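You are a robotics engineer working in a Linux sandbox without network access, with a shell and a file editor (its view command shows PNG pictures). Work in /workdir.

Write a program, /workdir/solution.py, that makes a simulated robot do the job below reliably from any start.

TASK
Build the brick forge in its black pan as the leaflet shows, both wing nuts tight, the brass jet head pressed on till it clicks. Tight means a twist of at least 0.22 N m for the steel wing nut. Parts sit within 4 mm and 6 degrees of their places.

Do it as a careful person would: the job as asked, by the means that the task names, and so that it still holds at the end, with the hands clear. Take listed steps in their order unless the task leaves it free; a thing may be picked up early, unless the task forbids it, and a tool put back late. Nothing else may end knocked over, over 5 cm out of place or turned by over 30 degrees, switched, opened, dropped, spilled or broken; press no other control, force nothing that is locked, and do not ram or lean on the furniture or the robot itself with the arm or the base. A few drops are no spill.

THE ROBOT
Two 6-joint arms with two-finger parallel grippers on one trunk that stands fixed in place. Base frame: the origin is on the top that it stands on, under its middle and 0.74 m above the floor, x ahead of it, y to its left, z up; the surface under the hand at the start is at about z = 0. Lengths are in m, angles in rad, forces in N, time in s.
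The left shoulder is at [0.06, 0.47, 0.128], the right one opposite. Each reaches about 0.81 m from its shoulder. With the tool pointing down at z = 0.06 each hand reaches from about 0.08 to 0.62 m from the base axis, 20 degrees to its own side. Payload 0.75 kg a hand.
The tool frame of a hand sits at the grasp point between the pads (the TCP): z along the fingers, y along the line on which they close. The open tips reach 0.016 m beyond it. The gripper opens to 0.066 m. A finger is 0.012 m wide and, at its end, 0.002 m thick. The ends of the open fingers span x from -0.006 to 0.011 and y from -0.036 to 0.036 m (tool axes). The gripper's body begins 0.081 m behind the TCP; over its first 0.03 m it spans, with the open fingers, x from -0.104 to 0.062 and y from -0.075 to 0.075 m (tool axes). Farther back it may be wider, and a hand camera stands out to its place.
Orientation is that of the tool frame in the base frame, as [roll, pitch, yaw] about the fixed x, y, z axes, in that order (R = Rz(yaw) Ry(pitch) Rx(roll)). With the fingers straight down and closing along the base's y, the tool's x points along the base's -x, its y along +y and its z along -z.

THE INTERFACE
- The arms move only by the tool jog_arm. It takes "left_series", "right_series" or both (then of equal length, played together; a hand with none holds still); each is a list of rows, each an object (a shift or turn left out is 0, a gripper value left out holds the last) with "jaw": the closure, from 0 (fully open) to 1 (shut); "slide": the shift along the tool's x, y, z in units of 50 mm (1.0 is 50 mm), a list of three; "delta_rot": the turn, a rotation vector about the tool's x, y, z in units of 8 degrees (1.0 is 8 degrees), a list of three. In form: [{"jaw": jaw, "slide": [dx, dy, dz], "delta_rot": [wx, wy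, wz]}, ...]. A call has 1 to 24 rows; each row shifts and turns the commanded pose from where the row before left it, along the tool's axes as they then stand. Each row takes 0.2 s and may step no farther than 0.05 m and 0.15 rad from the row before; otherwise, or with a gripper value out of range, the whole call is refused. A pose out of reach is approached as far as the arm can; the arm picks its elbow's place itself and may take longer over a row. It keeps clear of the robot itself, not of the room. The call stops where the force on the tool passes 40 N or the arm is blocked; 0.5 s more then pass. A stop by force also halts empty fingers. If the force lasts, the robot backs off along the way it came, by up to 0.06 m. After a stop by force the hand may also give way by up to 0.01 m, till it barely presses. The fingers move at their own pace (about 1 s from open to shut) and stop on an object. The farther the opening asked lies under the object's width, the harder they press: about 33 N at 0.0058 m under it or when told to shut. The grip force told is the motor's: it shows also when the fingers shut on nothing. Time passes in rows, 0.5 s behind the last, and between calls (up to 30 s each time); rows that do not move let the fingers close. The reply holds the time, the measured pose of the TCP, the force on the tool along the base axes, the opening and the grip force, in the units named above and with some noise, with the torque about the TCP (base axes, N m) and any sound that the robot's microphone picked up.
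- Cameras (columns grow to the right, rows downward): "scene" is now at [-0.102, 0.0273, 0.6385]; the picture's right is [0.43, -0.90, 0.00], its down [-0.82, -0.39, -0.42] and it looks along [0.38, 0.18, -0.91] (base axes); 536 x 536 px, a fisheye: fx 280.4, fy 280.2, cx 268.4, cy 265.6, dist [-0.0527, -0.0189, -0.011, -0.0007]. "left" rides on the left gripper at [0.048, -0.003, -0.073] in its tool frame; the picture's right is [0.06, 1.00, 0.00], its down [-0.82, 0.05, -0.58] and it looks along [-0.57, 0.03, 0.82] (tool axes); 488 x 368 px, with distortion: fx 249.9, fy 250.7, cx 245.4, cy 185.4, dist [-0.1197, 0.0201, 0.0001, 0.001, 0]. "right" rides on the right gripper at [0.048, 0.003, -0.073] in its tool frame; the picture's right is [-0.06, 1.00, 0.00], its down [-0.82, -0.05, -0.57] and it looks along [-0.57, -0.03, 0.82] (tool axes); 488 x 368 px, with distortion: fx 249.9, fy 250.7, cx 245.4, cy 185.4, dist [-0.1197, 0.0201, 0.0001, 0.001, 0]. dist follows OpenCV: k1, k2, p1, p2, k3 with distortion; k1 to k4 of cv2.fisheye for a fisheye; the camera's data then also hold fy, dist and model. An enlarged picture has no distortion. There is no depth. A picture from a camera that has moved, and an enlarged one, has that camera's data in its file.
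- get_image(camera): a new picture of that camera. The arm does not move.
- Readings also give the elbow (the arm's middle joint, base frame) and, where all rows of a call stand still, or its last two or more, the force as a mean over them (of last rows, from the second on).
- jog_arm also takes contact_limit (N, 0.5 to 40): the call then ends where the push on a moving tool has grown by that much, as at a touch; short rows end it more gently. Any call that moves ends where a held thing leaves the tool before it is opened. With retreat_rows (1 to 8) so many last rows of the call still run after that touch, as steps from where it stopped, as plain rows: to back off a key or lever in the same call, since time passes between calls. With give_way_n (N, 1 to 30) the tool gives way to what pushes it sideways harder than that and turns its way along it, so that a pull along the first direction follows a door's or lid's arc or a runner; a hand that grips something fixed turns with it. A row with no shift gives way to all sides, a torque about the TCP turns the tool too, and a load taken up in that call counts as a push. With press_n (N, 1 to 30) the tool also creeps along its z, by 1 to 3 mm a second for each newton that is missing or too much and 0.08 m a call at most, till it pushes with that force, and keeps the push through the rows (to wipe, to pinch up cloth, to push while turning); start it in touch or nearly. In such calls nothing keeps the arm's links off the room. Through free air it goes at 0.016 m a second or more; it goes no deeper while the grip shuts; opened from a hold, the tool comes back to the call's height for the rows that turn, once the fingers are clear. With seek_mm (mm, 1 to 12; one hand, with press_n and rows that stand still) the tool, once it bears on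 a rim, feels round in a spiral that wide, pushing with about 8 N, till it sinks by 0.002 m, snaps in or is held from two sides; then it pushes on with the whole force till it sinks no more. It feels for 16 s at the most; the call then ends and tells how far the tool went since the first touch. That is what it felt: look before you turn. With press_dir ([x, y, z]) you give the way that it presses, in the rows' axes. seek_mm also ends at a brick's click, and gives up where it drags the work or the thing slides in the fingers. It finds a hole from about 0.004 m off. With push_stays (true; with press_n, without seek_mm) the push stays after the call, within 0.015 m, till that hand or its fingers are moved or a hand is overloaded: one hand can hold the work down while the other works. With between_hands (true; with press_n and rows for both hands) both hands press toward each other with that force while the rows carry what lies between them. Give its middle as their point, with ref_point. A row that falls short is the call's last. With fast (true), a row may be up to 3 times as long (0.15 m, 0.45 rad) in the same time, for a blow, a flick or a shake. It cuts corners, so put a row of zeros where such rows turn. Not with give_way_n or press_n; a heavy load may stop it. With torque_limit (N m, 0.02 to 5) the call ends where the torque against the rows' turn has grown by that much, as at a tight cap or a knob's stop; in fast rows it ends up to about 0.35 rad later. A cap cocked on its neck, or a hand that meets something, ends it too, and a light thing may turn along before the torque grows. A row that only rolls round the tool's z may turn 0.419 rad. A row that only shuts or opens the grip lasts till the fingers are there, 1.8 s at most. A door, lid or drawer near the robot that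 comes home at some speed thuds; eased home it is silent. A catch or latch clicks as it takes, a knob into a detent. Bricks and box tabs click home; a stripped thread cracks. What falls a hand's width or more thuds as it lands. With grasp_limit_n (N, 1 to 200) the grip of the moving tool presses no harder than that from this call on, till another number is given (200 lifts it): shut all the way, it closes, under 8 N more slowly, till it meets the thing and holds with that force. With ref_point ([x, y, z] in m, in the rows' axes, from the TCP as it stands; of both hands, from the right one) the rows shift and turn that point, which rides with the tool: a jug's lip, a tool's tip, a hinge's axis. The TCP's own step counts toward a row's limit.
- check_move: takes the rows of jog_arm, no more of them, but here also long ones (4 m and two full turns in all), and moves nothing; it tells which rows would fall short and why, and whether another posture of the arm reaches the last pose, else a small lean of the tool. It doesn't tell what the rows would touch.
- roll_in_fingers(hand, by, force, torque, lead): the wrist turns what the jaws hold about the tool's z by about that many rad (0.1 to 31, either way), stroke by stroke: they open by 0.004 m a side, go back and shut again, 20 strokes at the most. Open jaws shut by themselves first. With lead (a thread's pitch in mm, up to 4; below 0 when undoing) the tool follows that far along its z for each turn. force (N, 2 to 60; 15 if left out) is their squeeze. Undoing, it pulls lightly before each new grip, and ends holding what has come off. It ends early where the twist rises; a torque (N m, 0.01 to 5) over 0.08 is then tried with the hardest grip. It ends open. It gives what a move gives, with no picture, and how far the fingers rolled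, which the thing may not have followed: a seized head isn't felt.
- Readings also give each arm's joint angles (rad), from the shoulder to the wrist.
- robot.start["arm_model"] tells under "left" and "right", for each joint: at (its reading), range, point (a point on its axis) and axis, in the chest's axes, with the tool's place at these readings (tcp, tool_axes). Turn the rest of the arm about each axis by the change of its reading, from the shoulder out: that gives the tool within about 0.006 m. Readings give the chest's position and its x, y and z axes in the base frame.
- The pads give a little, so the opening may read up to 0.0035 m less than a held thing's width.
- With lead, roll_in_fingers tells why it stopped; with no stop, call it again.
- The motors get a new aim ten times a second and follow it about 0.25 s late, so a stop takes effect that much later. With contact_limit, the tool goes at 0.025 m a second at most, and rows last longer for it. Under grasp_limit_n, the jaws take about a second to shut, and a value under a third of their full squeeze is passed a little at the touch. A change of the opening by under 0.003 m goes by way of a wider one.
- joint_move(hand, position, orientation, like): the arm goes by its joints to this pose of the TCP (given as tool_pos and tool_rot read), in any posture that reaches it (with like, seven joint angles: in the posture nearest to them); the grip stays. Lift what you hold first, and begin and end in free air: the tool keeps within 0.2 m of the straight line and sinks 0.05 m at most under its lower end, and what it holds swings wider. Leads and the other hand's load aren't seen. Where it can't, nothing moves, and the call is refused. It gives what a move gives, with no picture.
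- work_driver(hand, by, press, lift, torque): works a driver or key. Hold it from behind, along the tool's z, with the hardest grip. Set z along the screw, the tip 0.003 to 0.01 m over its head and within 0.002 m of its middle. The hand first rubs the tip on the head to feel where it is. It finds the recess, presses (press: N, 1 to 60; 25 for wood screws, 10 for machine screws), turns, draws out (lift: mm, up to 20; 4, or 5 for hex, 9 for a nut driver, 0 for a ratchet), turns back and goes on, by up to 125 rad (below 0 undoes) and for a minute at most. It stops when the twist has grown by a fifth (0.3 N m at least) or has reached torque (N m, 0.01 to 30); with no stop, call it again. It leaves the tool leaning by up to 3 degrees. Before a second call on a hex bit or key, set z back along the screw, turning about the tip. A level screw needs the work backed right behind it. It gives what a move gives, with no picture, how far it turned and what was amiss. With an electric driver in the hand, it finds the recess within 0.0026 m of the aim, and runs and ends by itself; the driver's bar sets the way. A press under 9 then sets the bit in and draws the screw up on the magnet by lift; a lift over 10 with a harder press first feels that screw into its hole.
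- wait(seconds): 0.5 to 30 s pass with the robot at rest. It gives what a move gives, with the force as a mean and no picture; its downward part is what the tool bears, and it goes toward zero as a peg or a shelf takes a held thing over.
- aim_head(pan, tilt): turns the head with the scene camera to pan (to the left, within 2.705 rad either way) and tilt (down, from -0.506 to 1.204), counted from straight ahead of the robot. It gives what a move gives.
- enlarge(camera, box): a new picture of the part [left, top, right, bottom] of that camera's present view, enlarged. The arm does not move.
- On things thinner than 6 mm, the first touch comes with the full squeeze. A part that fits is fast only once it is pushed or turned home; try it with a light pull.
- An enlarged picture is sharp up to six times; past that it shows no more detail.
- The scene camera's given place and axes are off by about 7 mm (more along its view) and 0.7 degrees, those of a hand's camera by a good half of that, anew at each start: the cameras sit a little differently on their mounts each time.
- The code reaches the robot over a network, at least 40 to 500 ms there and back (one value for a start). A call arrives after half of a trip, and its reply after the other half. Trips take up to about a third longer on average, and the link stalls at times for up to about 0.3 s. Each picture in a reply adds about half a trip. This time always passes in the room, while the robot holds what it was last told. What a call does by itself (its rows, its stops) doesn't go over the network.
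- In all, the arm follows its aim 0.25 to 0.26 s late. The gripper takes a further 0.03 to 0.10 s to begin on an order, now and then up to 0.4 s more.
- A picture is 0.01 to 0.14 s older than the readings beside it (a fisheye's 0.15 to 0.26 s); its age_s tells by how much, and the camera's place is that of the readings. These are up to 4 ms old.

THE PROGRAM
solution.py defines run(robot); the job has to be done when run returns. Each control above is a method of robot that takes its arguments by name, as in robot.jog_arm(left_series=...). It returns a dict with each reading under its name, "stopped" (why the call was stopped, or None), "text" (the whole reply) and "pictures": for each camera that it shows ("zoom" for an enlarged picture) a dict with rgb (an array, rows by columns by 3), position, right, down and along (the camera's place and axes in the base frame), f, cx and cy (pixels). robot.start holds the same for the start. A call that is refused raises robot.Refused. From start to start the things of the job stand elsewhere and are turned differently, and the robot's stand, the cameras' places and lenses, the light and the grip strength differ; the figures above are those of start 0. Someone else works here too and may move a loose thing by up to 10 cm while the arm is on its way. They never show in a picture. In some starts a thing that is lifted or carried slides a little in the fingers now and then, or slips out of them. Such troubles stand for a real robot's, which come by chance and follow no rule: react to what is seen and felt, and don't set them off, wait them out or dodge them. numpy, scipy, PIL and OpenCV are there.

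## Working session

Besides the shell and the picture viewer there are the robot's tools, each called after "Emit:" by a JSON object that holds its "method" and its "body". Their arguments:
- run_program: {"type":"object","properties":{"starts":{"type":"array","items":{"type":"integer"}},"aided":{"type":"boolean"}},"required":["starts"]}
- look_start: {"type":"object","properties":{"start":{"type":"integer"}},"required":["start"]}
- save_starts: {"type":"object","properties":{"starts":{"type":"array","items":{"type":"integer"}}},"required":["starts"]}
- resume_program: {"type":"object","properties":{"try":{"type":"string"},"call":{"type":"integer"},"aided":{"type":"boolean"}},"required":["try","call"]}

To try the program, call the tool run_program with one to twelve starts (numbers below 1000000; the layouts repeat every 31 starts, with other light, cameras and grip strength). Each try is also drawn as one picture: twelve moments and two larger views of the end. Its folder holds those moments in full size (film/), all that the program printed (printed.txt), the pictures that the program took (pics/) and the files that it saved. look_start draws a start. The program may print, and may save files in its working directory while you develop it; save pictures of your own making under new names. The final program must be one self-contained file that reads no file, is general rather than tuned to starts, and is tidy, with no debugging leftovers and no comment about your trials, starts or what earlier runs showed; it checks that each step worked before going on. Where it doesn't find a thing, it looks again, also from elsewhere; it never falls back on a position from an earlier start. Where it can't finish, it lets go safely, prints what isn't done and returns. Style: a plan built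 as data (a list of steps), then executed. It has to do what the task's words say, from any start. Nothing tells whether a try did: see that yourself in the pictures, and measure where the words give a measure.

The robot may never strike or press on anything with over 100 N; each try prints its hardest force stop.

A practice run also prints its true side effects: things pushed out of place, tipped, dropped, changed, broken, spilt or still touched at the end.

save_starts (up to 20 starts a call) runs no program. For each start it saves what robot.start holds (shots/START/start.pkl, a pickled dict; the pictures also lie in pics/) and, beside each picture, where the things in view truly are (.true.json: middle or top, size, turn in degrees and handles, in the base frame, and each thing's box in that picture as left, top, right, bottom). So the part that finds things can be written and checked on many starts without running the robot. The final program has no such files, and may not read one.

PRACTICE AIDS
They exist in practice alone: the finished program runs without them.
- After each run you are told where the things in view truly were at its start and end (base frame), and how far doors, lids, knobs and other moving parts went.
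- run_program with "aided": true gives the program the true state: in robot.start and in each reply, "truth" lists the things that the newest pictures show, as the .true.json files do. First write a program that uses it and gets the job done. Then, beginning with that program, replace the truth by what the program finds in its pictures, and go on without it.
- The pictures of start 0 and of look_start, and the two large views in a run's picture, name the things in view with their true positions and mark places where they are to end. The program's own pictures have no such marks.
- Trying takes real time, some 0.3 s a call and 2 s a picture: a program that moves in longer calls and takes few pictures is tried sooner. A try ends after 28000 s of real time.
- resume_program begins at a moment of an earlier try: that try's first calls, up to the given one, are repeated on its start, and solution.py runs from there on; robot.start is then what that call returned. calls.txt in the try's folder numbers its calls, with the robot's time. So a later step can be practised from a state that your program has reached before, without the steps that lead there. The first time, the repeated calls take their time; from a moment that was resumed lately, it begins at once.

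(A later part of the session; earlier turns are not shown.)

```bash
cd /workdir; cat src/p2*.py
```

```text
# ---------------------------------------------------------------- fitting shapes to pictures

Edges = namedtuple('Edges', 'points pixels normals steps weights')
Fit = namedtuple('Fit', 'motion information pull share count')
SHADOW = 0.13       # this near a hand's camera, all faces of a thing look alike in the hand's shadow


class View:
    """An enlarged (pinhole) picture.  T is the camera's pose as now believed."""

    def __init__(self, camera, picture):
        self.camera, self.rgb = camera, np.asarray(picture['rgb'])
        self.f, self.centre = picture['f'], np.array([picture['cx'], picture['cy']])
        axes = np.array([picture['right'], picture['down'], picture['along']]).T
        self.T = self.told = pose(Rotation.from_matrix(axes).as_matrix(), picture['position'])
        self.size = np.array(self.rgb.shape[1::-1])

    def project(self, points):
        Q = apply(inv(self.T), points)
        return Q[..., :2] / np.maximum(Q[..., 2:], 1e-3) * self.f + self.centre

    def inside(self, pixels, margin=6):
        return ((pixels > margin) & (pixels < self.size - 1 - margin)).all(-1)

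    def rays(self, pixels):
        return unit(np.c_[(pixels - self.centre) / self.f, np.ones(len(pixels))] @ self.T[:3, :3].T)

    def cast(self, pixels, scene):
        """Depth, solid (its id) and expected colour features at these pixels."""
        rays, eye = self.rays(pixels), self.T[:3, 3]
        depth, owner = np.full(len(rays), np.inf), np.zeros(len(rays), np.int64)
        colour = np.tile(features(COLOURS['room']), (len(rays), 1))
        for T, solids in scene:
            origin, local = (eye - T[:3, 3]) @ T[:3, :3], rays @ T[:3, :3]
            for solid in solids:
                k, t, normals = solid.hit(origin, local)
                nearer = t < depth[k]
                k = k[nearer]
                depth[k], owner[k] = t[nearer], id(solid)
                light = np.where(depth[k] > SHADOW, np.maximum(normals[nearer] @ T[2, :3], 0), 0.9)
                colour[k] = solid.colour + np.outer(light - 1, (0.45, 0, 0))
        return depth, owner, colour

    def edges(self, T, solids, scene, count=220):
        """Points on the visible edges of a shape at T, with the colour step expected across each."""
        eye, rows = apply(inv(T), self.T[:3, 3]), []
        for solid in (solid for solid in solids if solid.weight):
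            a, b, n1, n2 = solid.edges
            front1, front2, bend = ((eye - a) * n1).sum(1) > 0, ((eye - a) * n2).sum(1) > 0, (n1 * n2).sum(1)
            outward = unit(np.cross(b - a, eye - a))
            outward *= np.sign(((n1 + n2) * outward).sum(1))[:, None]
            corner = (n1 + n2) / (1 + bend[:, None])
            inset = solid.rounding * (np.where((front1 ^ front2)[:, None], outward, unit(corner)) - corner)
            shown = (front1 ^ front2) | (front1 & front2 & (bend < 0.8) & solid.matt)
            rows.append((a[shown], b[shown], inset[shown], np.full(shown.sum(), solid.weight), np.full(shown.sum(), id(solid))))
        a, b, inset, weights, owners = map(np.concatenate, zip(*rows))
        lengths = np.linalg.norm(self.project(apply(T, a)) - self.project(apply(T, b)), axis=1).clip(1e-6, 900)
        ends = np.cumsum(lengths)
        marks = np.arange(1.0, lengths.sum(), np.clip(lengths.sum() / count, 2.5, 9))
        k = np.searchsorted(ends, marks)
        points = b[k] + ((ends[k] - marks) / lengths[k])[:, None] * (a - b)[k]
        world = apply(T, points)
        pixels = self.project(world)
        keep = self.inside(pixels) & ((world - self.T[:3, 3]) @ self.T[:3, 2] > 0.02)
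        k, points, world, pixels = k[keep], points[keep], world[keep], pixels[keep]
        normals = unit(self.project(apply(T, points + 1e-4 * unit(b - a)[k])) - pixels)[:, ::-1] * (1, -1)
        probes = np.vstack([pixels, pixels - 2 * normals, pixels + 2 * normals])
        depth, owner, colour = (np.split(found, 3) for found in self.cast(probes, [(T, solids)] + scene))
        steps = colour[2] - colour[1]
        keep = ((depth[0] > np.linalg.norm(world - self.T[:3, 3], axis=1) - 5e-4) & np.isfinite(steps[:, 0])
                & ((owner[1] == owners[k]) | (owner[2] == owners[k])) & ((owner[1] != owner[2]) | (depth[0] > SHADOW)))
        weights = weights[k] * np.where(world[:, 2] < 0.001, 0.3, 1)
        points = (points + inset[k])[keep]
        return Edges(points, self.project(apply(T, points)), normals[keep], steps[keep], weights[keep])

    def jacobian(self, T, points, directions):
        """Pixels that points move along directions for a small motion of their body, in its own axes."""
        C = inv(self.T) @ T
        Q = apply(C, points)
        g = (np.c_[directions, -(directions * Q[:, :2]).sum(1) / Q[:, 2]] * (self.f / Q[:, 2:])) @ C[:3, :3]
        return np.c_[g, np.cross(points, g)]

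    def match(self, edges, reach):
        """Offset along its normal and quality (0 to 1) of the picture's edge nearest to each model edge."""
        offsets = np.arange(-reach - 2, reach + 2.01, 0.5)
        line = edges.pixels[:, None] + offsets[:, None] * edges.normals[:, None]
        along = (edges.normals[:, ::-1] * (-1, 1))[:, None]
        image = self.rgb.astype(np.float32)
        profile = np.mean([cv2.remap(image, (line + k * along).astype(np.float32), None, cv2.INTER_LINEAR,
                                     borderMode=cv2.BORDER_REPLICATE) for k in (-1.5, 0, 1.5)], 0)
        F, offsets, rows = features(profile), offsets[4:-4], np.arange(len(line))
        jumps = F[:, 8:] - F[:, :-8]
        signed = np.linalg.norm(edges.steps, axis=1) > 0.1
        score = np.where(signed[:, None], np.einsum('nkc,nc->nk', jumps, unit(edges.steps)), np.linalg.norm(jumps, axis=2))
        best = np.argmax(score * np.exp(-(offsets / reach) ** 2), 1)
        light = (profile / 255) ** 2
        slope = np.einsum('nkc,nc->nk', light[:, 6:-2] - light[:, 2:-6], unit(light[rows, best + 8] - light[rows, best]))
        near = np.abs(np.arange(len(offsets)) - best[:, None]) <= 4
        peak = np.argmax(np.where(near, slope, -np.inf), 1).clip(1, len(offsets) - 2)
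        y0, y1, y2 = (slope[rows, peak + k] for k in (-1, 0, 1))
        sharp = (y1 >= y0) & (y1 >= y2)
        fine = np.where(sharp, 0.25 * (y0 - y2) / np.minimum(y0 - 2 * y1 + y2, -1e-9), 0)
        return offsets[peak] + fine, sharp * np.clip((score[rows, best] - 0.04) / 0.2, 0, 1) * np.where(signed, 1, 0.3)

    def search(self, T, edges, prior):
        """The motion within the prior that lays the edges best on the picture, by a shrinking random search."""
        use = np.linalg.norm(edges.steps, axis=1) > 0.25
        points, pixels, normals, steps, weights = (field[use] for field in edges)
        if len(points) < 12:
            return np.zeros(6)
        root = np.linalg.cholesky(prior + 1e-14 * np.eye(6))
        J = np.stack([self.jacobian(T, points, np.tile(d, (len(points), 1))) @ root for d in np.eye(2)])
        blur = np.clip(np.sqrt(np.percentile((J ** 2).sum((0, 2)), 80)) / 4, 1.5, 8)
        expected = (steps / np.maximum((steps ** 2).sum(1, keepdims=True), 0.1)).astype(np.float32)
        random, mean, scale, F = np.random.default_rng(0), np.zeros(6), np.eye(6), features(self.rgb)
        for trials in (1200, 800, 400, 400, 300, 300, 200, 200):
            smooth = cv2.GaussianBlur(F, (0, 0), blur) * np.float32(0.31 * np.hypot(blur, 1))
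            z = np.vstack([mean, mean + random.standard_normal((trials, 6)) @ scale.T])
            where = (pixels + np.einsum('dnk,tk->tnd', J, z)).astype(np.float32)
            seen = sum(normals[:, d] * np.einsum('tnc,nc->tn', cv2.remap(cv2.Sobel(smooth, -1, 1 - d, d), where, None,
                                                                         cv2.INTER_LINEAR), expected) for d in (0, 1))
            score = np.clip(seen, -0.2, 1) @ weights / weights.sum() - 0.004 * (z ** 2).sum(1)
            elite = z[np.argsort(-score)[:24]]
            mean = elite[:8].mean(0)
            scale = np.linalg.cholesky((elite - mean).T @ (elite - mean) / 20 + 0.1 * scale @ scale.T + 1e-6 * np.eye(6))
            blur = max(1.5, 0.75 * blur)
        return root @ mean

    def fit(self, T, solids, scene, prior):
        """Fits a shape expected at T, give or take the prior.  None where too little of it shows."""
        edges = self.edges(T, solids, scene)
        if len(edges.points) < 14:
            return None
        J = self.jacobian(T, edges.points, edges.normals)
        doubt = np.sqrt(np.percentile(((J @ prior) * J).sum(1), 80))
        motion = self.search(T, edges, prior) if doubt > 2.5 else np.zeros(6)
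        for reach, again in ((6, doubt > 2.5), (4, False), (3, True), (2.5, False)):
            here = T @ twist(motion)
            if again:
                edges = self.edges(here, solids, scene)
                if len(edges.points) < 14:
                    return None
            edges = edges._replace(pixels=self.project(apply(here, edges.points)))
            offsets, quality = self.match(edges, reach)
            J = self.jacobian(here, edges.points, edges.normals)
            residual, target = offsets, offsets + J @ motion
            for _ in range(3):
                w = edges.weights * quality / (1 + (3.5 * residual / reach) ** 2) / 1.2 ** 2
                information, pull = J.T @ (w[:, None] * J), J.T @ (w * target)
                motion = prior @ np.linalg.solve(np.eye(6) + information @ prior, pull)
                residual = target - J @ motion
        telling = edges.weights * np.clip(np.linalg.norm(edges.steps, axis=1) / 0.6, 0.05, 1)
        share = telling @ (quality / (1 + (residual / 1.5) ** 4)) / telling.sum()
        return Fit(motion, information, pull, share, telling.sum())
```

```bash
cd /workdir; cat src/p3*.py src/p4*.py
```

```text
# ---------------------------------------------------------------- arms

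UPPER_ARM, FOREARM, HAND = np.array([0.06, 0, 0.3]), 0.3, 0.2
LIMITS = np.array([[-3.0, -1.7, 0.45, -1.8, 0.25, -2.98], [3.0, 1.15, 3.0, 1.8, 2.14, 2.98]])
JOINT_AXES = np.array([Z, Y, Y, Z, Y, Z])
LINKS = np.array([0 * Z, UPPER_ARM, 0 * Z, FOREARM * Z, 0 * Z, HAND * Z])
OPEN = 0.066
STRENGTH = 10.8     # N m of weight that a shoulder can still raise; more it can only hold or let down


def forward(side, q):
    """Frames of the six joints and of the tool for joint angles q (one set or a stack)."""
    frames, T = [], pose(p=SHOULDERS[side])
    for axis, link, angle in zip(JOINT_AXES, LINKS, np.moveaxis(q, -1, 0)):
        frames.append(T @ turn(axis, angle))
        T = frames[-1] @ pose(p=link)
    return frames + [T]


def backward(side, T):
    """Joint angles for tool poses; out of reach, the elbow comes out straight and so beyond LIMITS."""
    wrist = T[..., :3, 3] - HAND * T[..., :3, 2] - SHOULDERS[side]
    waist = np.arctan2(wrist[..., 1], wrist[..., 0])
    d, upper = np.linalg.norm(wrist, axis=-1), np.linalg.norm(UPPER_ARM)
    slope = np.arccos(wrist[..., 2] / d)
    shoulder = slope - np.arccos(np.clip((upper ** 2 + d ** 2 - FOREARM ** 2) / (2 * upper * d), -1, 1))
    forearm = slope + np.arccos(np.clip((FOREARM ** 2 + d ** 2 - upper ** 2) / (2 * FOREARM * d), -1, 1))
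    shoulder = shoulder - np.arctan2(UPPER_ARM[0], UPPER_ARM[2])
    R = (inv(turn(Z, waist) @ turn(Y, forearm)) @ T)[..., :3, :3]
    return np.stack([waist, shoulder, forearm - shoulder, np.arctan2(R[..., 1, 2], R[..., 0, 2]),
                     np.arccos(np.clip(R[..., 2, 2], -1, 1)), np.arctan2(R[..., 2, 1], -R[..., 2, 0])], -1)


def screws(frames, about):
    """Shift of the point about, and turn, for a unit turn of each joint (one column each)."""
    axes = np.array([frame[:3, :3] @ axis for frame, axis in zip(frames, JOINT_AXES)])
    return np.vstack([np.cross(axes, about - np.array(frames)[:6, :3, 3]).T, axes.T])


def gravity(side, q, load):
    """Torque of the weight about each joint (N m)."""
    f = forward(side, q)
    p = [frame[..., :3, 3] for frame in f]
    masses = ((1, 0.8, 0.35 * p[1] + 0.65 * p[2]), (2, 0.75, (p[2] + p[4]) / 2), (4, 0.75, 0.55 * p[4] + 0.45 * p[6]), (5, load, p[6]))
    return np.stack([sum((np.cross(at - p[j], -9.81 * mass * Z) * (f[j][..., :3, :3] @ JOINT_AXES[j])).sum(-1)
                         for link, mass, at in masses if link >= j) for j in range(6)], -1)


def strain(side, q, load):
    """Cost of holding a load at the joint angles q: it rises steeply near the shoulder's strength."""
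    spare = STRENGTH - gravity(side, q, load)[..., 1]
    return 0.4 * np.maximum(0.8 - spare, 0) + 5 * np.maximum(0.2 - spare, 0)


class Arm:
    """Moves one arm by its joints, making up for their sag and for the dead band of their friction."""

    SAG = np.array([0, -0.16, -0.15, -0.65, -0.45, 0]) * DEG        # per N m
    BAND = np.array([0.14, 0.12, 0.12, 0.08, 0.2, 0.13]) * DEG
    BAND_PER_LOAD = np.array([0, 0.09, 0.065, 0, 0, 0]) * DEG       # per N m
    GRAIN = np.array([4, 4, 6, 12, 10, 18]) * 1e-4                  # smaller errors are lost in the readings
    TRUST = np.array([8, 8, 8, 0.7, 0.7, 0.7])                      # in the tool's readings against the joints'
    SENSE = dict(left=np.array([-1, 1, 1, -1, 1, -1]), right=np.ones(6))

    def __init__(self, robot, side):
        self.robot, self.side, self.load, self.clicked = robot, side, 0.0, False
        self.read(robot.start)
        self.command, self.way, self.bias, self.synced = self.q.copy(), np.zeros(6), np.zeros(6), False

    def read(self, reply):
        def get(name):
            return np.array(reply[f'{self.side}_{name}'])

        q = get('joint angles')[[0, 1, 3, 4, 5, 6]] * self.SENSE[self.side]
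        frames, told = forward(self.side, q), Rotation.from_euler('xyz', get('tool_rot')).as_matrix()
        miss = np.r_[get('tool_pos') - frames[-1][:3, 3], rotvec(told @ frames[-1][:3, :3].T)]
        J = screws(frames, get('tool_pos')) * self.TRUST[:, None]
        self.q = q + np.linalg.solve(J.T @ J + np.eye(6), J.T @ (self.TRUST * miss))
        self.opening, self.force, self.torque = float(get('opening')), get('contact_force'), get('torque')
        self.reply, self.clicked = reply, self.clicked or any(word in str(reply.get('heard')) for word in ('snap', 'click'))

    def rest(self, seconds=0.5):
        self.read(self.robot.wait(seconds=seconds))

    def lag(self, q, way):
        """How far the command has to lie beyond q for joints that move the given way."""
        torque = gravity(self.side, q, self.load)
        return self.SAG * torque + way * (self.BAND + self.BAND_PER_LOAD * np.abs(torque))

    def rows(self, commands):
        Ts = forward(self.side, commands)[-1]
        return [dict(slide=(step[:3] / 0.05).tolist(), delta_rot=(step[3:] / (8 * DEG)).tolist())
                for step in map(untwist, inv(Ts[:-1]) @ Ts[1:])]

    def rows_to(self, commands):
        """The rows, 0.2 s each, that take the command through these joint angles."""
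        rows = []
        for command in commands:
            ends = forward(self.side, np.array([self.command, command]))[-1]
            step = untwist(inv(ends[0]) @ ends[1])
            pieces = int(max(np.linalg.norm(step[:3]) / 0.044, np.linalg.norm(step[3:]) / 0.135)) + 1
            rows += self.rows(np.linspace(self.command, command, pieces + 1))
            self.command = command
        return rows

    def rows_to_hold(self):
        """Rows that take the command back to the middle of the dead band, so that shaking does not move the joints on."""
        surplus, self.way = self.lag(self.q, self.way) - self.lag(self.q, 0), np.zeros(6)
        return self.rows_to([self.command - surplus]) if surplus.any() else []

    def jog(self, rows, **options):
        """Plays rows; returns why they stopped early, or None.  After a stop, the robot's command can only be guessed."""
        for first in range(0, len(rows), 24):
            try:
                self.read(self.robot.jog_arm(**{f'{self.side}_series': rows[first:first + 24]}, **options))
                stopped = self.reply['stopped'] or ('short of reach' if 'out of reach' in self.reply['text'] else None)
            except self.robot.Refused as refusal:
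                stopped = f'refused ({refusal})'
            if stopped:
                self.command, self.way, self.bias, self.synced = self.q + self.lag(self.q, 0), np.zeros(6), np.zeros(6), False
                return stopped
        return None

    def barred(self, qs):
        """Whether the robot's guard of its own body would keep the arm from going through the joint angles qs."""
        rows = self.rows(np.vstack([self.command, qs + self.lag(qs, 0)]))
        return 'meet the robot' in self.robot.check_move(**{f'{self.side}_series': rows})['text']

    def sync(self):
        """Makes the guessed command the robot's own.  The hand has to be in free air."""
        if not self.synced:
            self.command, self.bias, self.synced = self.q + self.lag(self.q, self.way), np.zeros(6), True
            T = forward(self.side, self.command)[-1]
            self.read(self.robot.joint_move(hand=self.side, position=T[:3, 3].tolist(),
                                            orientation=Rotation.from_matrix(T[:3, :3]).as_euler('xyz').tolist(),
                                            like=list(self.reply[f'{self.side}_joint angles'])))

    def roll(self, angle, step=0.4, **options):
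        """Turns the last joint alone; above zero it tightens."""
        rows, count = self.rows_to_hold(), int(abs(angle) / step) + 1
        self.command = self.command + np.r_[np.zeros(5), angle]
        return self.jog(rows + [dict(delta_rot=[0, 0, float(angle / count / (8 * DEG))])] * count, **options)

    def follow(self, qs, free=True, **options):
        """Leads the joints through qs.  In free air, what they then fall short by corrects the next move."""
        start, aim, aims, ways = self.q, self.q, [], []
        for q in qs:
            moves = np.abs(q - aim) > self.GRAIN
            self.way, aim = np.where(moves, np.sign(q - aim), self.way), np.where(moves, q, aim)
            aims.append(aim)
            ways.append(self.way)
        lags = self.lag(np.array(aims), np.array(ways))
        biases = self.bias * np.exp(-np.abs(aims - start)[:, :5].max(1, keepdims=True) / 0.5)
        stopped = self.jog(self.rows_to(aims + lags + biases), **options)
        if free and not stopped:
            self.bias = (biases[-1] + (0.8 if np.abs(aim - start).max() > 0.15 else 0.55) * (aim - self.q)).clip(-2 * DEG, 2 * DEG)
            self.bias[1] = max(self.bias[1], -0.5 * DEG if self.overloaded() else -1.2 * DEG)
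        return stopped

    def overloaded(self):
        return gravity(self.side, self.q, self.load)[1] > STRENGTH

    def unload(self):
        """Stops bearing or pressing on what the hand holds, so that the hand stays where it is when it opens."""
        self.load, self.way = 0.0, np.zeros(6)
        self.jog(self.rows_to([self.q + self.lag(self.q, 0) + self.bias]))

    def grip(self, opening, **options):
        self.jog(self.rows_to_hold() + [dict(jaw=float(np.clip(1 - opening / OPEN, 0, 1)))], **options)


# ---------------------------------------------------------------- what is believed about the world

PARTS = {'pan': 'pan', 'leaflet': 'leaflet', 'roof': 'roof', 'first wall': 'wall', 'second wall': 'wall', 'back wall': 'back',
         'tile': 'tile', 'door': 'door', 'jet head': 'jet', 'tube': 'tube', 'first nut': 'nut', 'second nut': 'nut'}
DRIFT = spread(1.0, 0.15)       # of a hand, beyond what its joint offsets and flex explain
FIT_FLOOR = spread(0.2, 0.12)   # error that all edges of one fit have in common


def view_pose(picture):
    return View(None, picture).told


class World:
    """Kalman filter with six numbers for each part, camera and kind of arm error."""

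    def __init__(self, robot):
        self.robot = robot
        self.arms = {side: Arm(robot, side) for side in SHOULDERS}
        self.mounts = {side: inv(forward(side, arm.q)[-1]) @ view_pose(robot.start['pictures'][side])
                       for side, arm in self.arms.items()}
        priors = {'scene': spread(np.array([7, 7, 12]), 0.7), **{name: spread(1, 1) for name in PARTS}}
        for side in self.arms:
            priors.update({(side, 'offset'): np.eye(6) * (1.3 * DEG) ** 2, (side, 'flex'): np.eye(6) * (0.12 * DEG) ** 2,
                           (side, 'base'): spread(0.6, 0.01), (side, 'drift'): DRIFT, side: spread(3.5, 0.4)})
        self.slot = {key: slice(6 * i, 6 * i + 6) for i, key in enumerate(priors)}
        self.x, self.P = np.zeros(6 * len(priors)), np.zeros((6 * len(priors),) * 2)
        for key, prior in priors.items():
            self.P[self.slot[key], self.slot[key]] = prior
        self.poses, self.holder = {}, {}    # a held part's pose is kept in its tool's frame
        self.settled = {side: forward(side, arm.q)[-1] for side, arm in self.arms.items()}
        self.head = None

    def value(self, *key):
        return self.x[self.slot[key if len(key) > 1 else key[0]]]

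    def own(self, key, block):
        J = np.zeros((6, len(self.x)))
        J[:, self.slot[key]] = block
        return J

    def age(self, side):
        """Lets the hand's drift fade and its doubt grow with the way that the hand has gone."""
        now, k = forward(side, self.arms[side].q)[-1], self.slot[side, 'drift']
        step = untwist(inv(self.settled[side]) @ now)
        keep = np.exp(-np.linalg.norm(step[:3]) / 0.4 - np.linalg.norm(step[3:]) / 4)
        self.x[k] *= keep
        self.P[k] *= keep
        self.P[:, k] *= keep
        self.P[k, k] += (1 - keep ** 2) * DRIFT
        self.settled[side] = now

    def links(self, side):
        arm = self.arms[side]
        torque = gravity(side, arm.q, arm.load)
        return forward(side, arm.q + self.value(side, 'offset') + self.value(side, 'flex') * torque), torque

    def tool_frame(self, side):
        """The tool's true pose, and how the filter's numbers move it."""
        self.age(side)
        (*joints, T), torque = self.links(side)
        drift = self.value(side, 'drift') + self.value(side, 'base')
        T = pose(rot(drift[3:]) @ T[:3, :3], T[:3, 3] + drift[:3])
        S = screws(joints, 0 * Z)
        return T, (self.own((side, 'offset'), S) + self.own((side, 'flex'), S * torque)
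                   + sum(self.own((side, kind), adjoint(pose(p=T[:3, 3]))) for kind in ('drift', 'base')))

    def frame(self, key):
        """Pose and Jacobian of a part or a camera."""
        if key == 'scene':
            side, local = None, self.head @ twist(self.value(key))
        elif key in self.arms:
            side, local = key, self.mounts[key] @ twist(self.value(key))
        else:
            side, local = self.holder.get(key), self.poses[key]
        parent, J = self.tool_frame(side) if side else (np.eye(4), 0)
        return parent @ local, J + self.own(key, adjoint(parent @ local))

    def at(self, name):
        return self.frame(name)[0]

    def tool(self, side):
        return self.tool_frame(side)[0]

    def joints(self, side, T):
        """The joint readings at which the tool truly stands at T."""
        drift = self.value(side, 'drift') + self.value(side, 'base')
        q = backward(side, pose(rot(-drift[3:]) @ T[..., :3, :3], T[..., :3, 3] - drift[:3]))
        return q - self.value(side, 'offset') - self.value(side, 'flex') * gravity(side, q, self.arms[side].load)

    def update(self, H, information, pull):
        PH = self.P @ H.T
        gain = PH @ np.linalg.inv(np.eye(len(H)) + information @ H @ PH)
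        self.x += gain @ pull
        self.P -= gain @ information @ PH.T
        self.P = (self.P + self.P.T) / 2
        for name in self.poses:
            self.poses[name] = self.poses[name] @ twist(self.value(name))
            self.x[self.slot[name]] = 0

    def belief(self):
        return self.x.copy(), self.P.copy(), dict(self.poses)

    def believe(self, belief):
        self.x, self.P, self.poses = (field.copy() for field in belief)

    def loosen(self, key, covariance):
        self.P[self.slot[key], self.slot[key]] += covariance

    def put(self, name, T, covariance):
        """Starts afresh on where a part is."""
        k = self.slot[name]
        self.poses[name], self.P[k], self.P[:, k] = T, 0, 0
        self.holder.pop(name, None)
        self.loosen(name, covariance)

    def forget(self, name):
        self.poses.pop(name, None)
        self.holder.pop(name, None)

    def hand_over(self, name, side):
        """The part rides with this hand from now on, or with none."""
        T = self.at(name)
        tool, J = self.tool_frame(side or self.holder.pop(name))
        F = np.eye(len(self.x))
        F[self.slot[name]] += (-1 if side else 1) * adjoint(inv(T)) @ J
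        self.P = F @ self.P @ F.T
        self.poses[name] = inv(tool) @ T if side else T
        if side:
            self.holder[name] = side

    def seat(self, name, base, place, covariance):
        """Starts afresh on where a part is, from its place on the part base."""
        B, J = self.frame(base)
        F = np.eye(len(self.x))
        F[self.slot[name]] = adjoint(inv(B @ place)) @ J
        self.put(name, B @ place, covariance)
        self.P = F @ self.P @ F.T
        self.loosen(name, covariance)

    def hand_solids(self, side, camera=None):
        T, half = self.tool(side), self.arms[side].opening / 2
        return [(T @ shift(y=s * half), FINGERS[s]) for s in FINGERS] + [(T, PALM + (LENS if camera != side else []))]

    def arm_solids(self, side, camera=None):
        links = self.links(side)[0]
        return self.hand_solids(side, camera) + [(links[1] @ turn(Y, 0.2), LINK), (links[2], LINK)]

    def part_solids(self, but=()):
        """All that stands on the table, but for the parts named."""
        fixtures = [(np.eye(4), TRUNK)] + ([(self.at('pan'), HOLDER)] if 'pan' in self.poses else [])
        return fixtures + [(self.at(name), SHAPES[PARTS[name]]) for name in self.poses if name not in but]

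    def scene(self, camera, but=()):
        return ([(self.poses.get('pan', shift(x=0.38)), TABLE)] + self.part_solids(but)
                + [group for side in self.arms for group in self.arm_solids(side, camera)])

    def picture(self, camera, frame):
        view = View(camera, self.robot.enlarge(camera=camera, box=[int(round(v)) for v in frame])['pictures']['zoom'])
        if camera == 'scene':
            self.head = view.told
        view.T = self.at(camera)
        return view

    def measure(self, view, name, need=0.5):
        """Fits a part in a view and learns from it.  Returns the Fit, or None where the part is hidden."""
        (view.T, JC), (T, J) = self.frame(view.camera), self.frame(name)
        H = adjoint(inv(T)) @ (J - JC)
        fit = view.fit(T, SHAPES[PARTS[name]], self.scene(view.camera, [name]), H @ self.P @ H.T + FIT_FLOOR)
        if fit and fit.share >= need:
            self.learn(H, fit)
        return fit

    def learn(self, H, fit):
        damping = np.linalg.inv(np.eye(6) + fit.information @ FIT_FLOOR)
        self.update(H, damping @ fit.information, damping @ fit.pull)
```

```bash
cd /workdir; cat src/p5*.py src/p6*.py
```

```text
# ---------------------------------------------------------------- clearance and routes

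DOWN = turn(Y, np.pi)
MARGINS = 0.032, 0.022, 0.015, 0.01     # a route keeps the widest of these that the arm's reach allows


def tool_pose(p, yaw=0.0, lean=0.0):
    """Fingers down and closing across the heading yaw; a lean above zero points them along that heading."""
    return pose(p=p) @ turn(Z, yaw) @ turn(Y, -lean) @ DOWN


def within_reach(side, Ts):
    q = backward(side, Ts)
    return ((q > LIMITS[0]) & (q < LIMITS[1])).all(-1)


def over_table(Ts, opening):
    fingers, palm = (Ts[:, 2, :3] @ points.T + Ts[:, 2, 3:] for points in (finger_points(opening), PALM_SKIN))
    return (fingers.min(1) > -0.001) & (palm.min(1) > 0.01)


def eased(side, Ts):
    """The tool poses, where need be leaned away from the shoulder by the least angle that brings them within reach."""
    outward = unit((Ts[..., :3, 3] - SHOULDERS[side]) * (1, 1, 0))
    result, due = Ts, ~within_reach(side, Ts)
    for lean in np.arange(1, 9) * 1.5 * DEG if due.any() else ():
        leaned = pose(rot(lean * np.cross(outward, Z)) @ Ts[..., :3, :3], Ts[..., :3, 3])
        helps = due & within_reach(side, leaned)
        result, due = np.where(helps[..., None, None], leaned, result), due & ~helps
    return result


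def line(A, B, step=0.02, swing=0.1):
    """Poses from A (left out) straight to B."""
    shift_by, turn_by = B[:3, 3] - A[:3, 3], rotvec(B[:3, :3] @ A[:3, :3].T)
    count = int(max(np.linalg.norm(shift_by) / step, np.linalg.norm(turn_by) / swing)) + 1
    u = np.arange(1, count + 1)[:, None] / count
    return pose(rot(u * turn_by) @ A[:3, :3], A[:3, 3] + u * shift_by)


def clearance(Ts, points, obstacles, horizon=0.03):
    """For each pose, the least gap between the points carried with it and the obstacles."""
    gaps, middle = np.full((len(Ts), len(points)), horizon), points.mean(0)
    reach = np.linalg.norm(points - middle, axis=1).max() + horizon
    for T, solids in obstacles:
        local = inv(T) @ Ts
        low = np.min([solid.middle - solid.half for solid in solids], 0)[:, None] - horizon
        high = np.max([solid.middle + solid.half for solid in solids], 0)[:, None] + horizon
        centres = (local[:, :3, :3] @ middle + local[:, :3, 3]).T
        near = np.flatnonzero(np.linalg.norm(centres - centres.clip(low, high), axis=0) < reach)
        cloud = local[near, :3, :3] @ points.T + local[near, :3, 3:]
        i, j = np.nonzero(((cloud > low) & (cloud < high)).all(1))
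        cloud = np.ascontiguousarray(cloud[i, :, j].T)
        for solid in solids if len(i) else ():
            k = np.flatnonzero((np.abs(cloud - solid.middle[:, None]) < solid.half[:, None] + horizon).all(0))
            gaps[near[i[k]], j[k]] = np.minimum(gaps[near[i[k]], j[k]], solid.gap(cloud[:, k]))
    return gaps.min(1)


class Terrain:
    """Height of what stands on the table, widened by a margin."""

    CELL, CORNER, CELLS = 0.003, np.array([-0.3, -0.81]), (400, 540)

    def __init__(self, obstacles, margin):
        heights = np.zeros(self.CELLS, np.float32)
        for T, solids in obstacles:
            for solid in solids:
                cells = self.cells(apply(T, solid.edges[:2].reshape(-1, 3)))
                i, j = np.mgrid[tuple(slice(a, b + 1) for a, b in zip(cells.min(0), cells.max(0)))].reshape(2, -1)
                planes = solid.planes @ inv(T)
                upward = np.where(np.abs(planes[:, 2]) < 1e-6, 1e-6, planes[:, 2])
                levels = (0.002 - (np.c_[i, j] * self.CELL + self.CORNER) @ planes[:, :2].T - planes[:, 3]) / upward
                top, bottom = levels[:, upward > 0].min(1), levels[:, upward < 0].max(1)
                heights[i, j] = np.maximum(heights[i, j], np.where(top > bottom, top - 0.002, 0))
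        width = 2 * round(margin / self.CELL) + 1
        self.heights = cv2.dilate(heights, cv2.getStructuringElement(cv2.MORPH_ELLIPSE, (width, width)))

    def cells(self, points):
        return np.rint((points[..., :2] - self.CORNER) / self.CELL).astype(int).clip(0, np.array(self.CELLS) - 1)

    def headroom(self, Ts, points):
        """For each pose, how far the points carried with it could sink before they touch."""
        cloud = apply(Ts, points)
        cells = self.cells(cloud)
        return (cloud[..., 2] - self.heights[cells[..., 0], cells[..., 1]]).min(-1)


def to_polar(side, T):
    """The wrist's bearing, distance and height from the shoulder; the tool's yaw from that bearing, its lean and roll."""
    x, y, z = T[:3, 3] - HAND * T[:3, 2] - SHOULDERS[side]
    yaw, pitch, roll = Rotation.from_matrix((T @ DOWN)[:3, :3]).as_euler('ZYX')
    return np.array([np.arctan2(y, x), np.hypot(x, y), z, wrap(yaw - np.arctan2(y, x)), pitch, roll])


def from_polar(side, v):
    bearing, distance, z, yaw, pitch, roll = v.T
    wrist = SHOULDERS[side] + np.c_[distance * np.cos(bearing), distance * np.sin(bearing), z]
    return pose(Rotation.from_euler('ZYX', np.c_[yaw + bearing, pitch, roll]).as_matrix(), wrist) @ DOWN @ shift(z=HAND)


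def routes(side, A, B, points, terrain, margin, cruise=0.0, detours=60):
    """Yields ever better routes that lead the points from A to B over the terrain: three legs of tool poses each.

    The legs go up, across and down.  The way across is the direct one or a detour, and height costs extra.
    It keeps the points at least at the height cruise where the arm can reach that high.
    With the least margin, the tool may also lean on the way to stay within reach.
    """
    a, b = to_polar(side, A), to_polar(side, B)
    scale, random, best = np.array([0.45, 1, 0, 0.12, 0.25, 0.25]), np.random.default_rng(0), np.inf
    for attempt in range(detours + 1):
        share = np.sort(random.uniform(0.1, 0.9, (attempt and 1 + attempt % 2, 1)), 0)
        vias = a + share * (b - a)
        vias[:, :2] += random.normal(0, (0.15, 0.07), (len(vias), 2))
        vias[:, 3] += random.normal(0, 0.3, len(vias)) * (b[3] - a[3])
        corners = [a, *vias, b]
        v = np.vstack([a] + [np.linspace(p, q, int(np.linalg.norm((q - p) * scale) / 0.012) + 2)[1:]
                             for p, q in zip(corners, corners[1:])])
        if len(v) > best or v[:, 1].min() < 0.12:
            continue
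        v[:, 2] = 0
        Ts = from_polar(side, v)
        ground = -apply(Ts, points)[..., 2].min(1)
        ceiling = np.sqrt(np.maximum(0.597 ** 2 - v[:, 1] ** 2, 0))
        need = np.maximum(margin - terrain.headroom(Ts, points), np.minimum(ground + cruise, ceiling))
        need[[0, -1]] = np.maximum(need[[0, -1]], (a[2], b[2]))
        steps = np.arange(len(v))
        v[:, 2] = (need - 0.012 * np.maximum(np.abs(steps[:, None] - steps) - 1, 0)).max(1)
        hull = np.minimum(np.maximum.accumulate(v[:, 2]), np.maximum.accumulate(v[::-1, 2])[::-1])
        v[:, 2] = np.maximum(need, np.minimum(hull, ceiling))
        Ts = from_polar(side, v)
        cost = len(v) + (0 if cruise else np.sum(v[:, 2] - ground) / 0.05)
        if margin == MARGINS[-1] and cost < best and not within_reach(side, Ts).all():
            Ts = eased(side, Ts)
            cost += 100 if terrain.headroom(Ts, points).min() > margin / 2 else np.inf
        if cost < best and within_reach(side, Ts).all() and np.abs(np.diff(backward(side, Ts), axis=0)).max() < 1:
            best = cost
            yield [line(A, Ts[0]), Ts[1:], line(Ts[-1], B)]


# ---------------------------------------------------------------- finding parts by their colours

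def colour_masks(F):
    """Which pixels could show which colour, from their features less those of the table."""
    bright, warm, yellow = F[..., 0], F[..., 1], F[..., 1] - 1.9 * F[..., 2]
    dark, pale = (bright < -0.4) & (warm < 0.2), (bright > -0.35) & (warm < -0.25)
    masks = dict(wood=(np.abs(warm) < 0.17) & (bright > -0.35), orange=(warm > 0.22) & (yellow < 0.3), brass=yellow > 0.25,
                 steel=warm < -0.22, iron=dark | (warm < -0.45), white=pale, paper=pale)
    return np.array([masks.get(colour, dark) for colour in COLOURS])


def samples(solids, count=160):
    """Points just inside the surface of a shape, and the numbers of their colours."""
    step = np.sqrt(max(np.prod(np.sort(solid.half)[1:]) for solid in solids)) / 5
    rows = [(solid.middle + (point - solid.middle) * np.maximum(1 - 0.0015 / solid.half, 0), list(COLOURS).index(solid.paint))
            for solid in solids for point in solid.skin(step)]
    return tuple(map(np.array, zip(*(rows[i] for i in np.random.default_rng(0).permutation(len(rows))[:count]))))


SAMPLES = {kind: samples(solids) for kind, solids in SHAPES.items()}


class Clues:
    """What the colours of a view tell beyond the things of the scene that are known already."""

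    def __init__(self, view, scene):
        self.view, self.grid = view, np.stack(np.mgrid[1:view.size[1]:3, 1:view.size[0]:3][::-1], -1)
        self.depth, owner, expected = self.cast(scene)
        F, self.table = features(cv2.GaussianBlur(view.rgb, (0, 0), 0.7)), owner == id(TABLE[0])
        wood = F[self.table & (F[..., 1] > 0.6)]
        self.seen = colour_masks(F - (np.median(wood, 0) if len(wood) > 200 else features(COLOURS['wood'])))
        self.seen[:, [0, -1]] = self.seen[:, :, [0, -1]] = False        # the rim stands for all beyond the picture
        self.bare = self.seen[0] & self.table
        self.votes = np.where(self.seen, 1, np.where(self.bare, -1.5, -0.3)).astype(np.float32)
        self.discount(expected, owner == 0)

    def cast(self, scene):
        return (cv2.resize(found.reshape(self.grid.shape[:2] + (-1,)).astype(float), self.view.size, interpolation=cv2.INTER_NEAREST)
                for found in self.view.cast(self.grid.reshape(-1, 2), scene))

    def discount(self, expected, anything=False):
        """Takes the votes from pixels whose colour is as expected."""
        known = colour_masks(expected - features(COLOURS['wood'])) | np.isnan(expected[..., 0]) | anything
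        self.votes[self.seen & np.array([cv2.dilate(mask.astype(np.uint8), np.ones((7, 7))) for mask in known], bool)] = 0

    def add(self, T, solids):
        """Takes one more thing as known."""
        depth, _, expected = self.cast([(T, solids)])
        self.discount(np.where((depth < self.depth)[..., None], expected, features(COLOURS['wood'])))
        self.depth = np.minimum(depth, self.depth)

    def lookup(self, Ts, points):
        """Rows and columns at which points carried with each pose would show, and whether nothing hides them."""
        cloud = apply(Ts, points)
        columns, rows = np.moveaxis(np.rint(self.view.project(cloud)).clip(0, self.view.size - 1).astype(int), -1, 0)
        return rows, columns, self.depth[rows, columns] > np.linalg.norm(cloud - self.view.T[:3, 3], axis=-1) - 0.008

    def support(self, Ts, kind, count=None):
        """For each pose, the mean vote for a thing of this kind there: 1 if all of it shows, 0 if it is hidden."""
        points, colours = (field[:count] for field in SAMPLES[kind])
        rows, columns, shown = self.lookup(Ts, points)
        votes = self.votes[colours, rows, columns] * shown
        return votes.sum(-1) / np.where(votes == 0, 0.3, 1).sum(-1)

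    def vacant(self, T, kind):
        """Whether the bare table shows where this thing should hide it."""
        rows, columns, shown = self.lookup(T, SAMPLES[kind][0])
        return (self.bare[rows, columns] & shown).mean() > (0.55 if kind == 'nut' else 0.25)

    def sightings(self, kind, rest, terrain, yaws, count=4):
        """The best distinct poses, with their support, of a thing that lies anywhere on the terrain in the attitude rest."""
        points = apply(rest, SAMPLES[kind][0])
        feet = np.array([(0, 0, 0), *itertools.product((-0.6, 0.6), (-0.6, 0.6), (0,))]) * points.max(0)

        def laid(spots, yaw):
            Ts = pose(rot(yaw * Z), spots)
            return pose(p=-terrain.headroom(Ts, feet)[:, None] * Z) @ Ts @ rest

        colour = np.bincount(SAMPLES[kind][1]).argmax()
        width = int(self.view.f * SHAPES[kind][0].reach / self.depth.min(initial=0.6, where=self.table)) + 2
        spots = np.mgrid[-0.09:0.74:0.004, -0.64:0.64:0.004, :1].reshape(3, -1).T
        middles = terrain.heights[tuple(terrain.cells(spots).T)] + min(points[:, 2].mean(), 0.02)
        pixels = self.view.project(spots + middles[:, None] * Z)
        spots, (columns, rows) = spots[self.view.inside(pixels, 0)], pixels[self.view.inside(pixels, 0)].astype(int).T
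        spots = spots[cv2.blur(self.votes[colour].clip(0), (width, width))[rows, columns] > 0.06]
        rough = np.max([self.support(laid(spots, yaw), kind, 20) for yaw in yaws[::4]], 0)
        spots = spots[np.argsort(-rough)[:min(400, (rough > 0.05).sum())]]
        Ts = np.array([laid(spots, yaw) for yaw in yaws])
        support, Ts, found = np.array([self.support(row, kind) for row in Ts]).ravel(), Ts.reshape(-1, 4, 4), []
        while len(found) < count and len(Ts) and support.max() > 0.2:
            best = Ts[support.argmax()]
            found.append((support.max(), best))
            turned = np.abs((Ts @ inv(rest))[:, :3, 0] @ (best @ inv(rest))[:3, 1])
            support = np.where((np.linalg.norm(Ts[:, :3, 3] - best[:3, 3], axis=1) < 0.012) & (turned < 0.3), 0, support)
        return found
```

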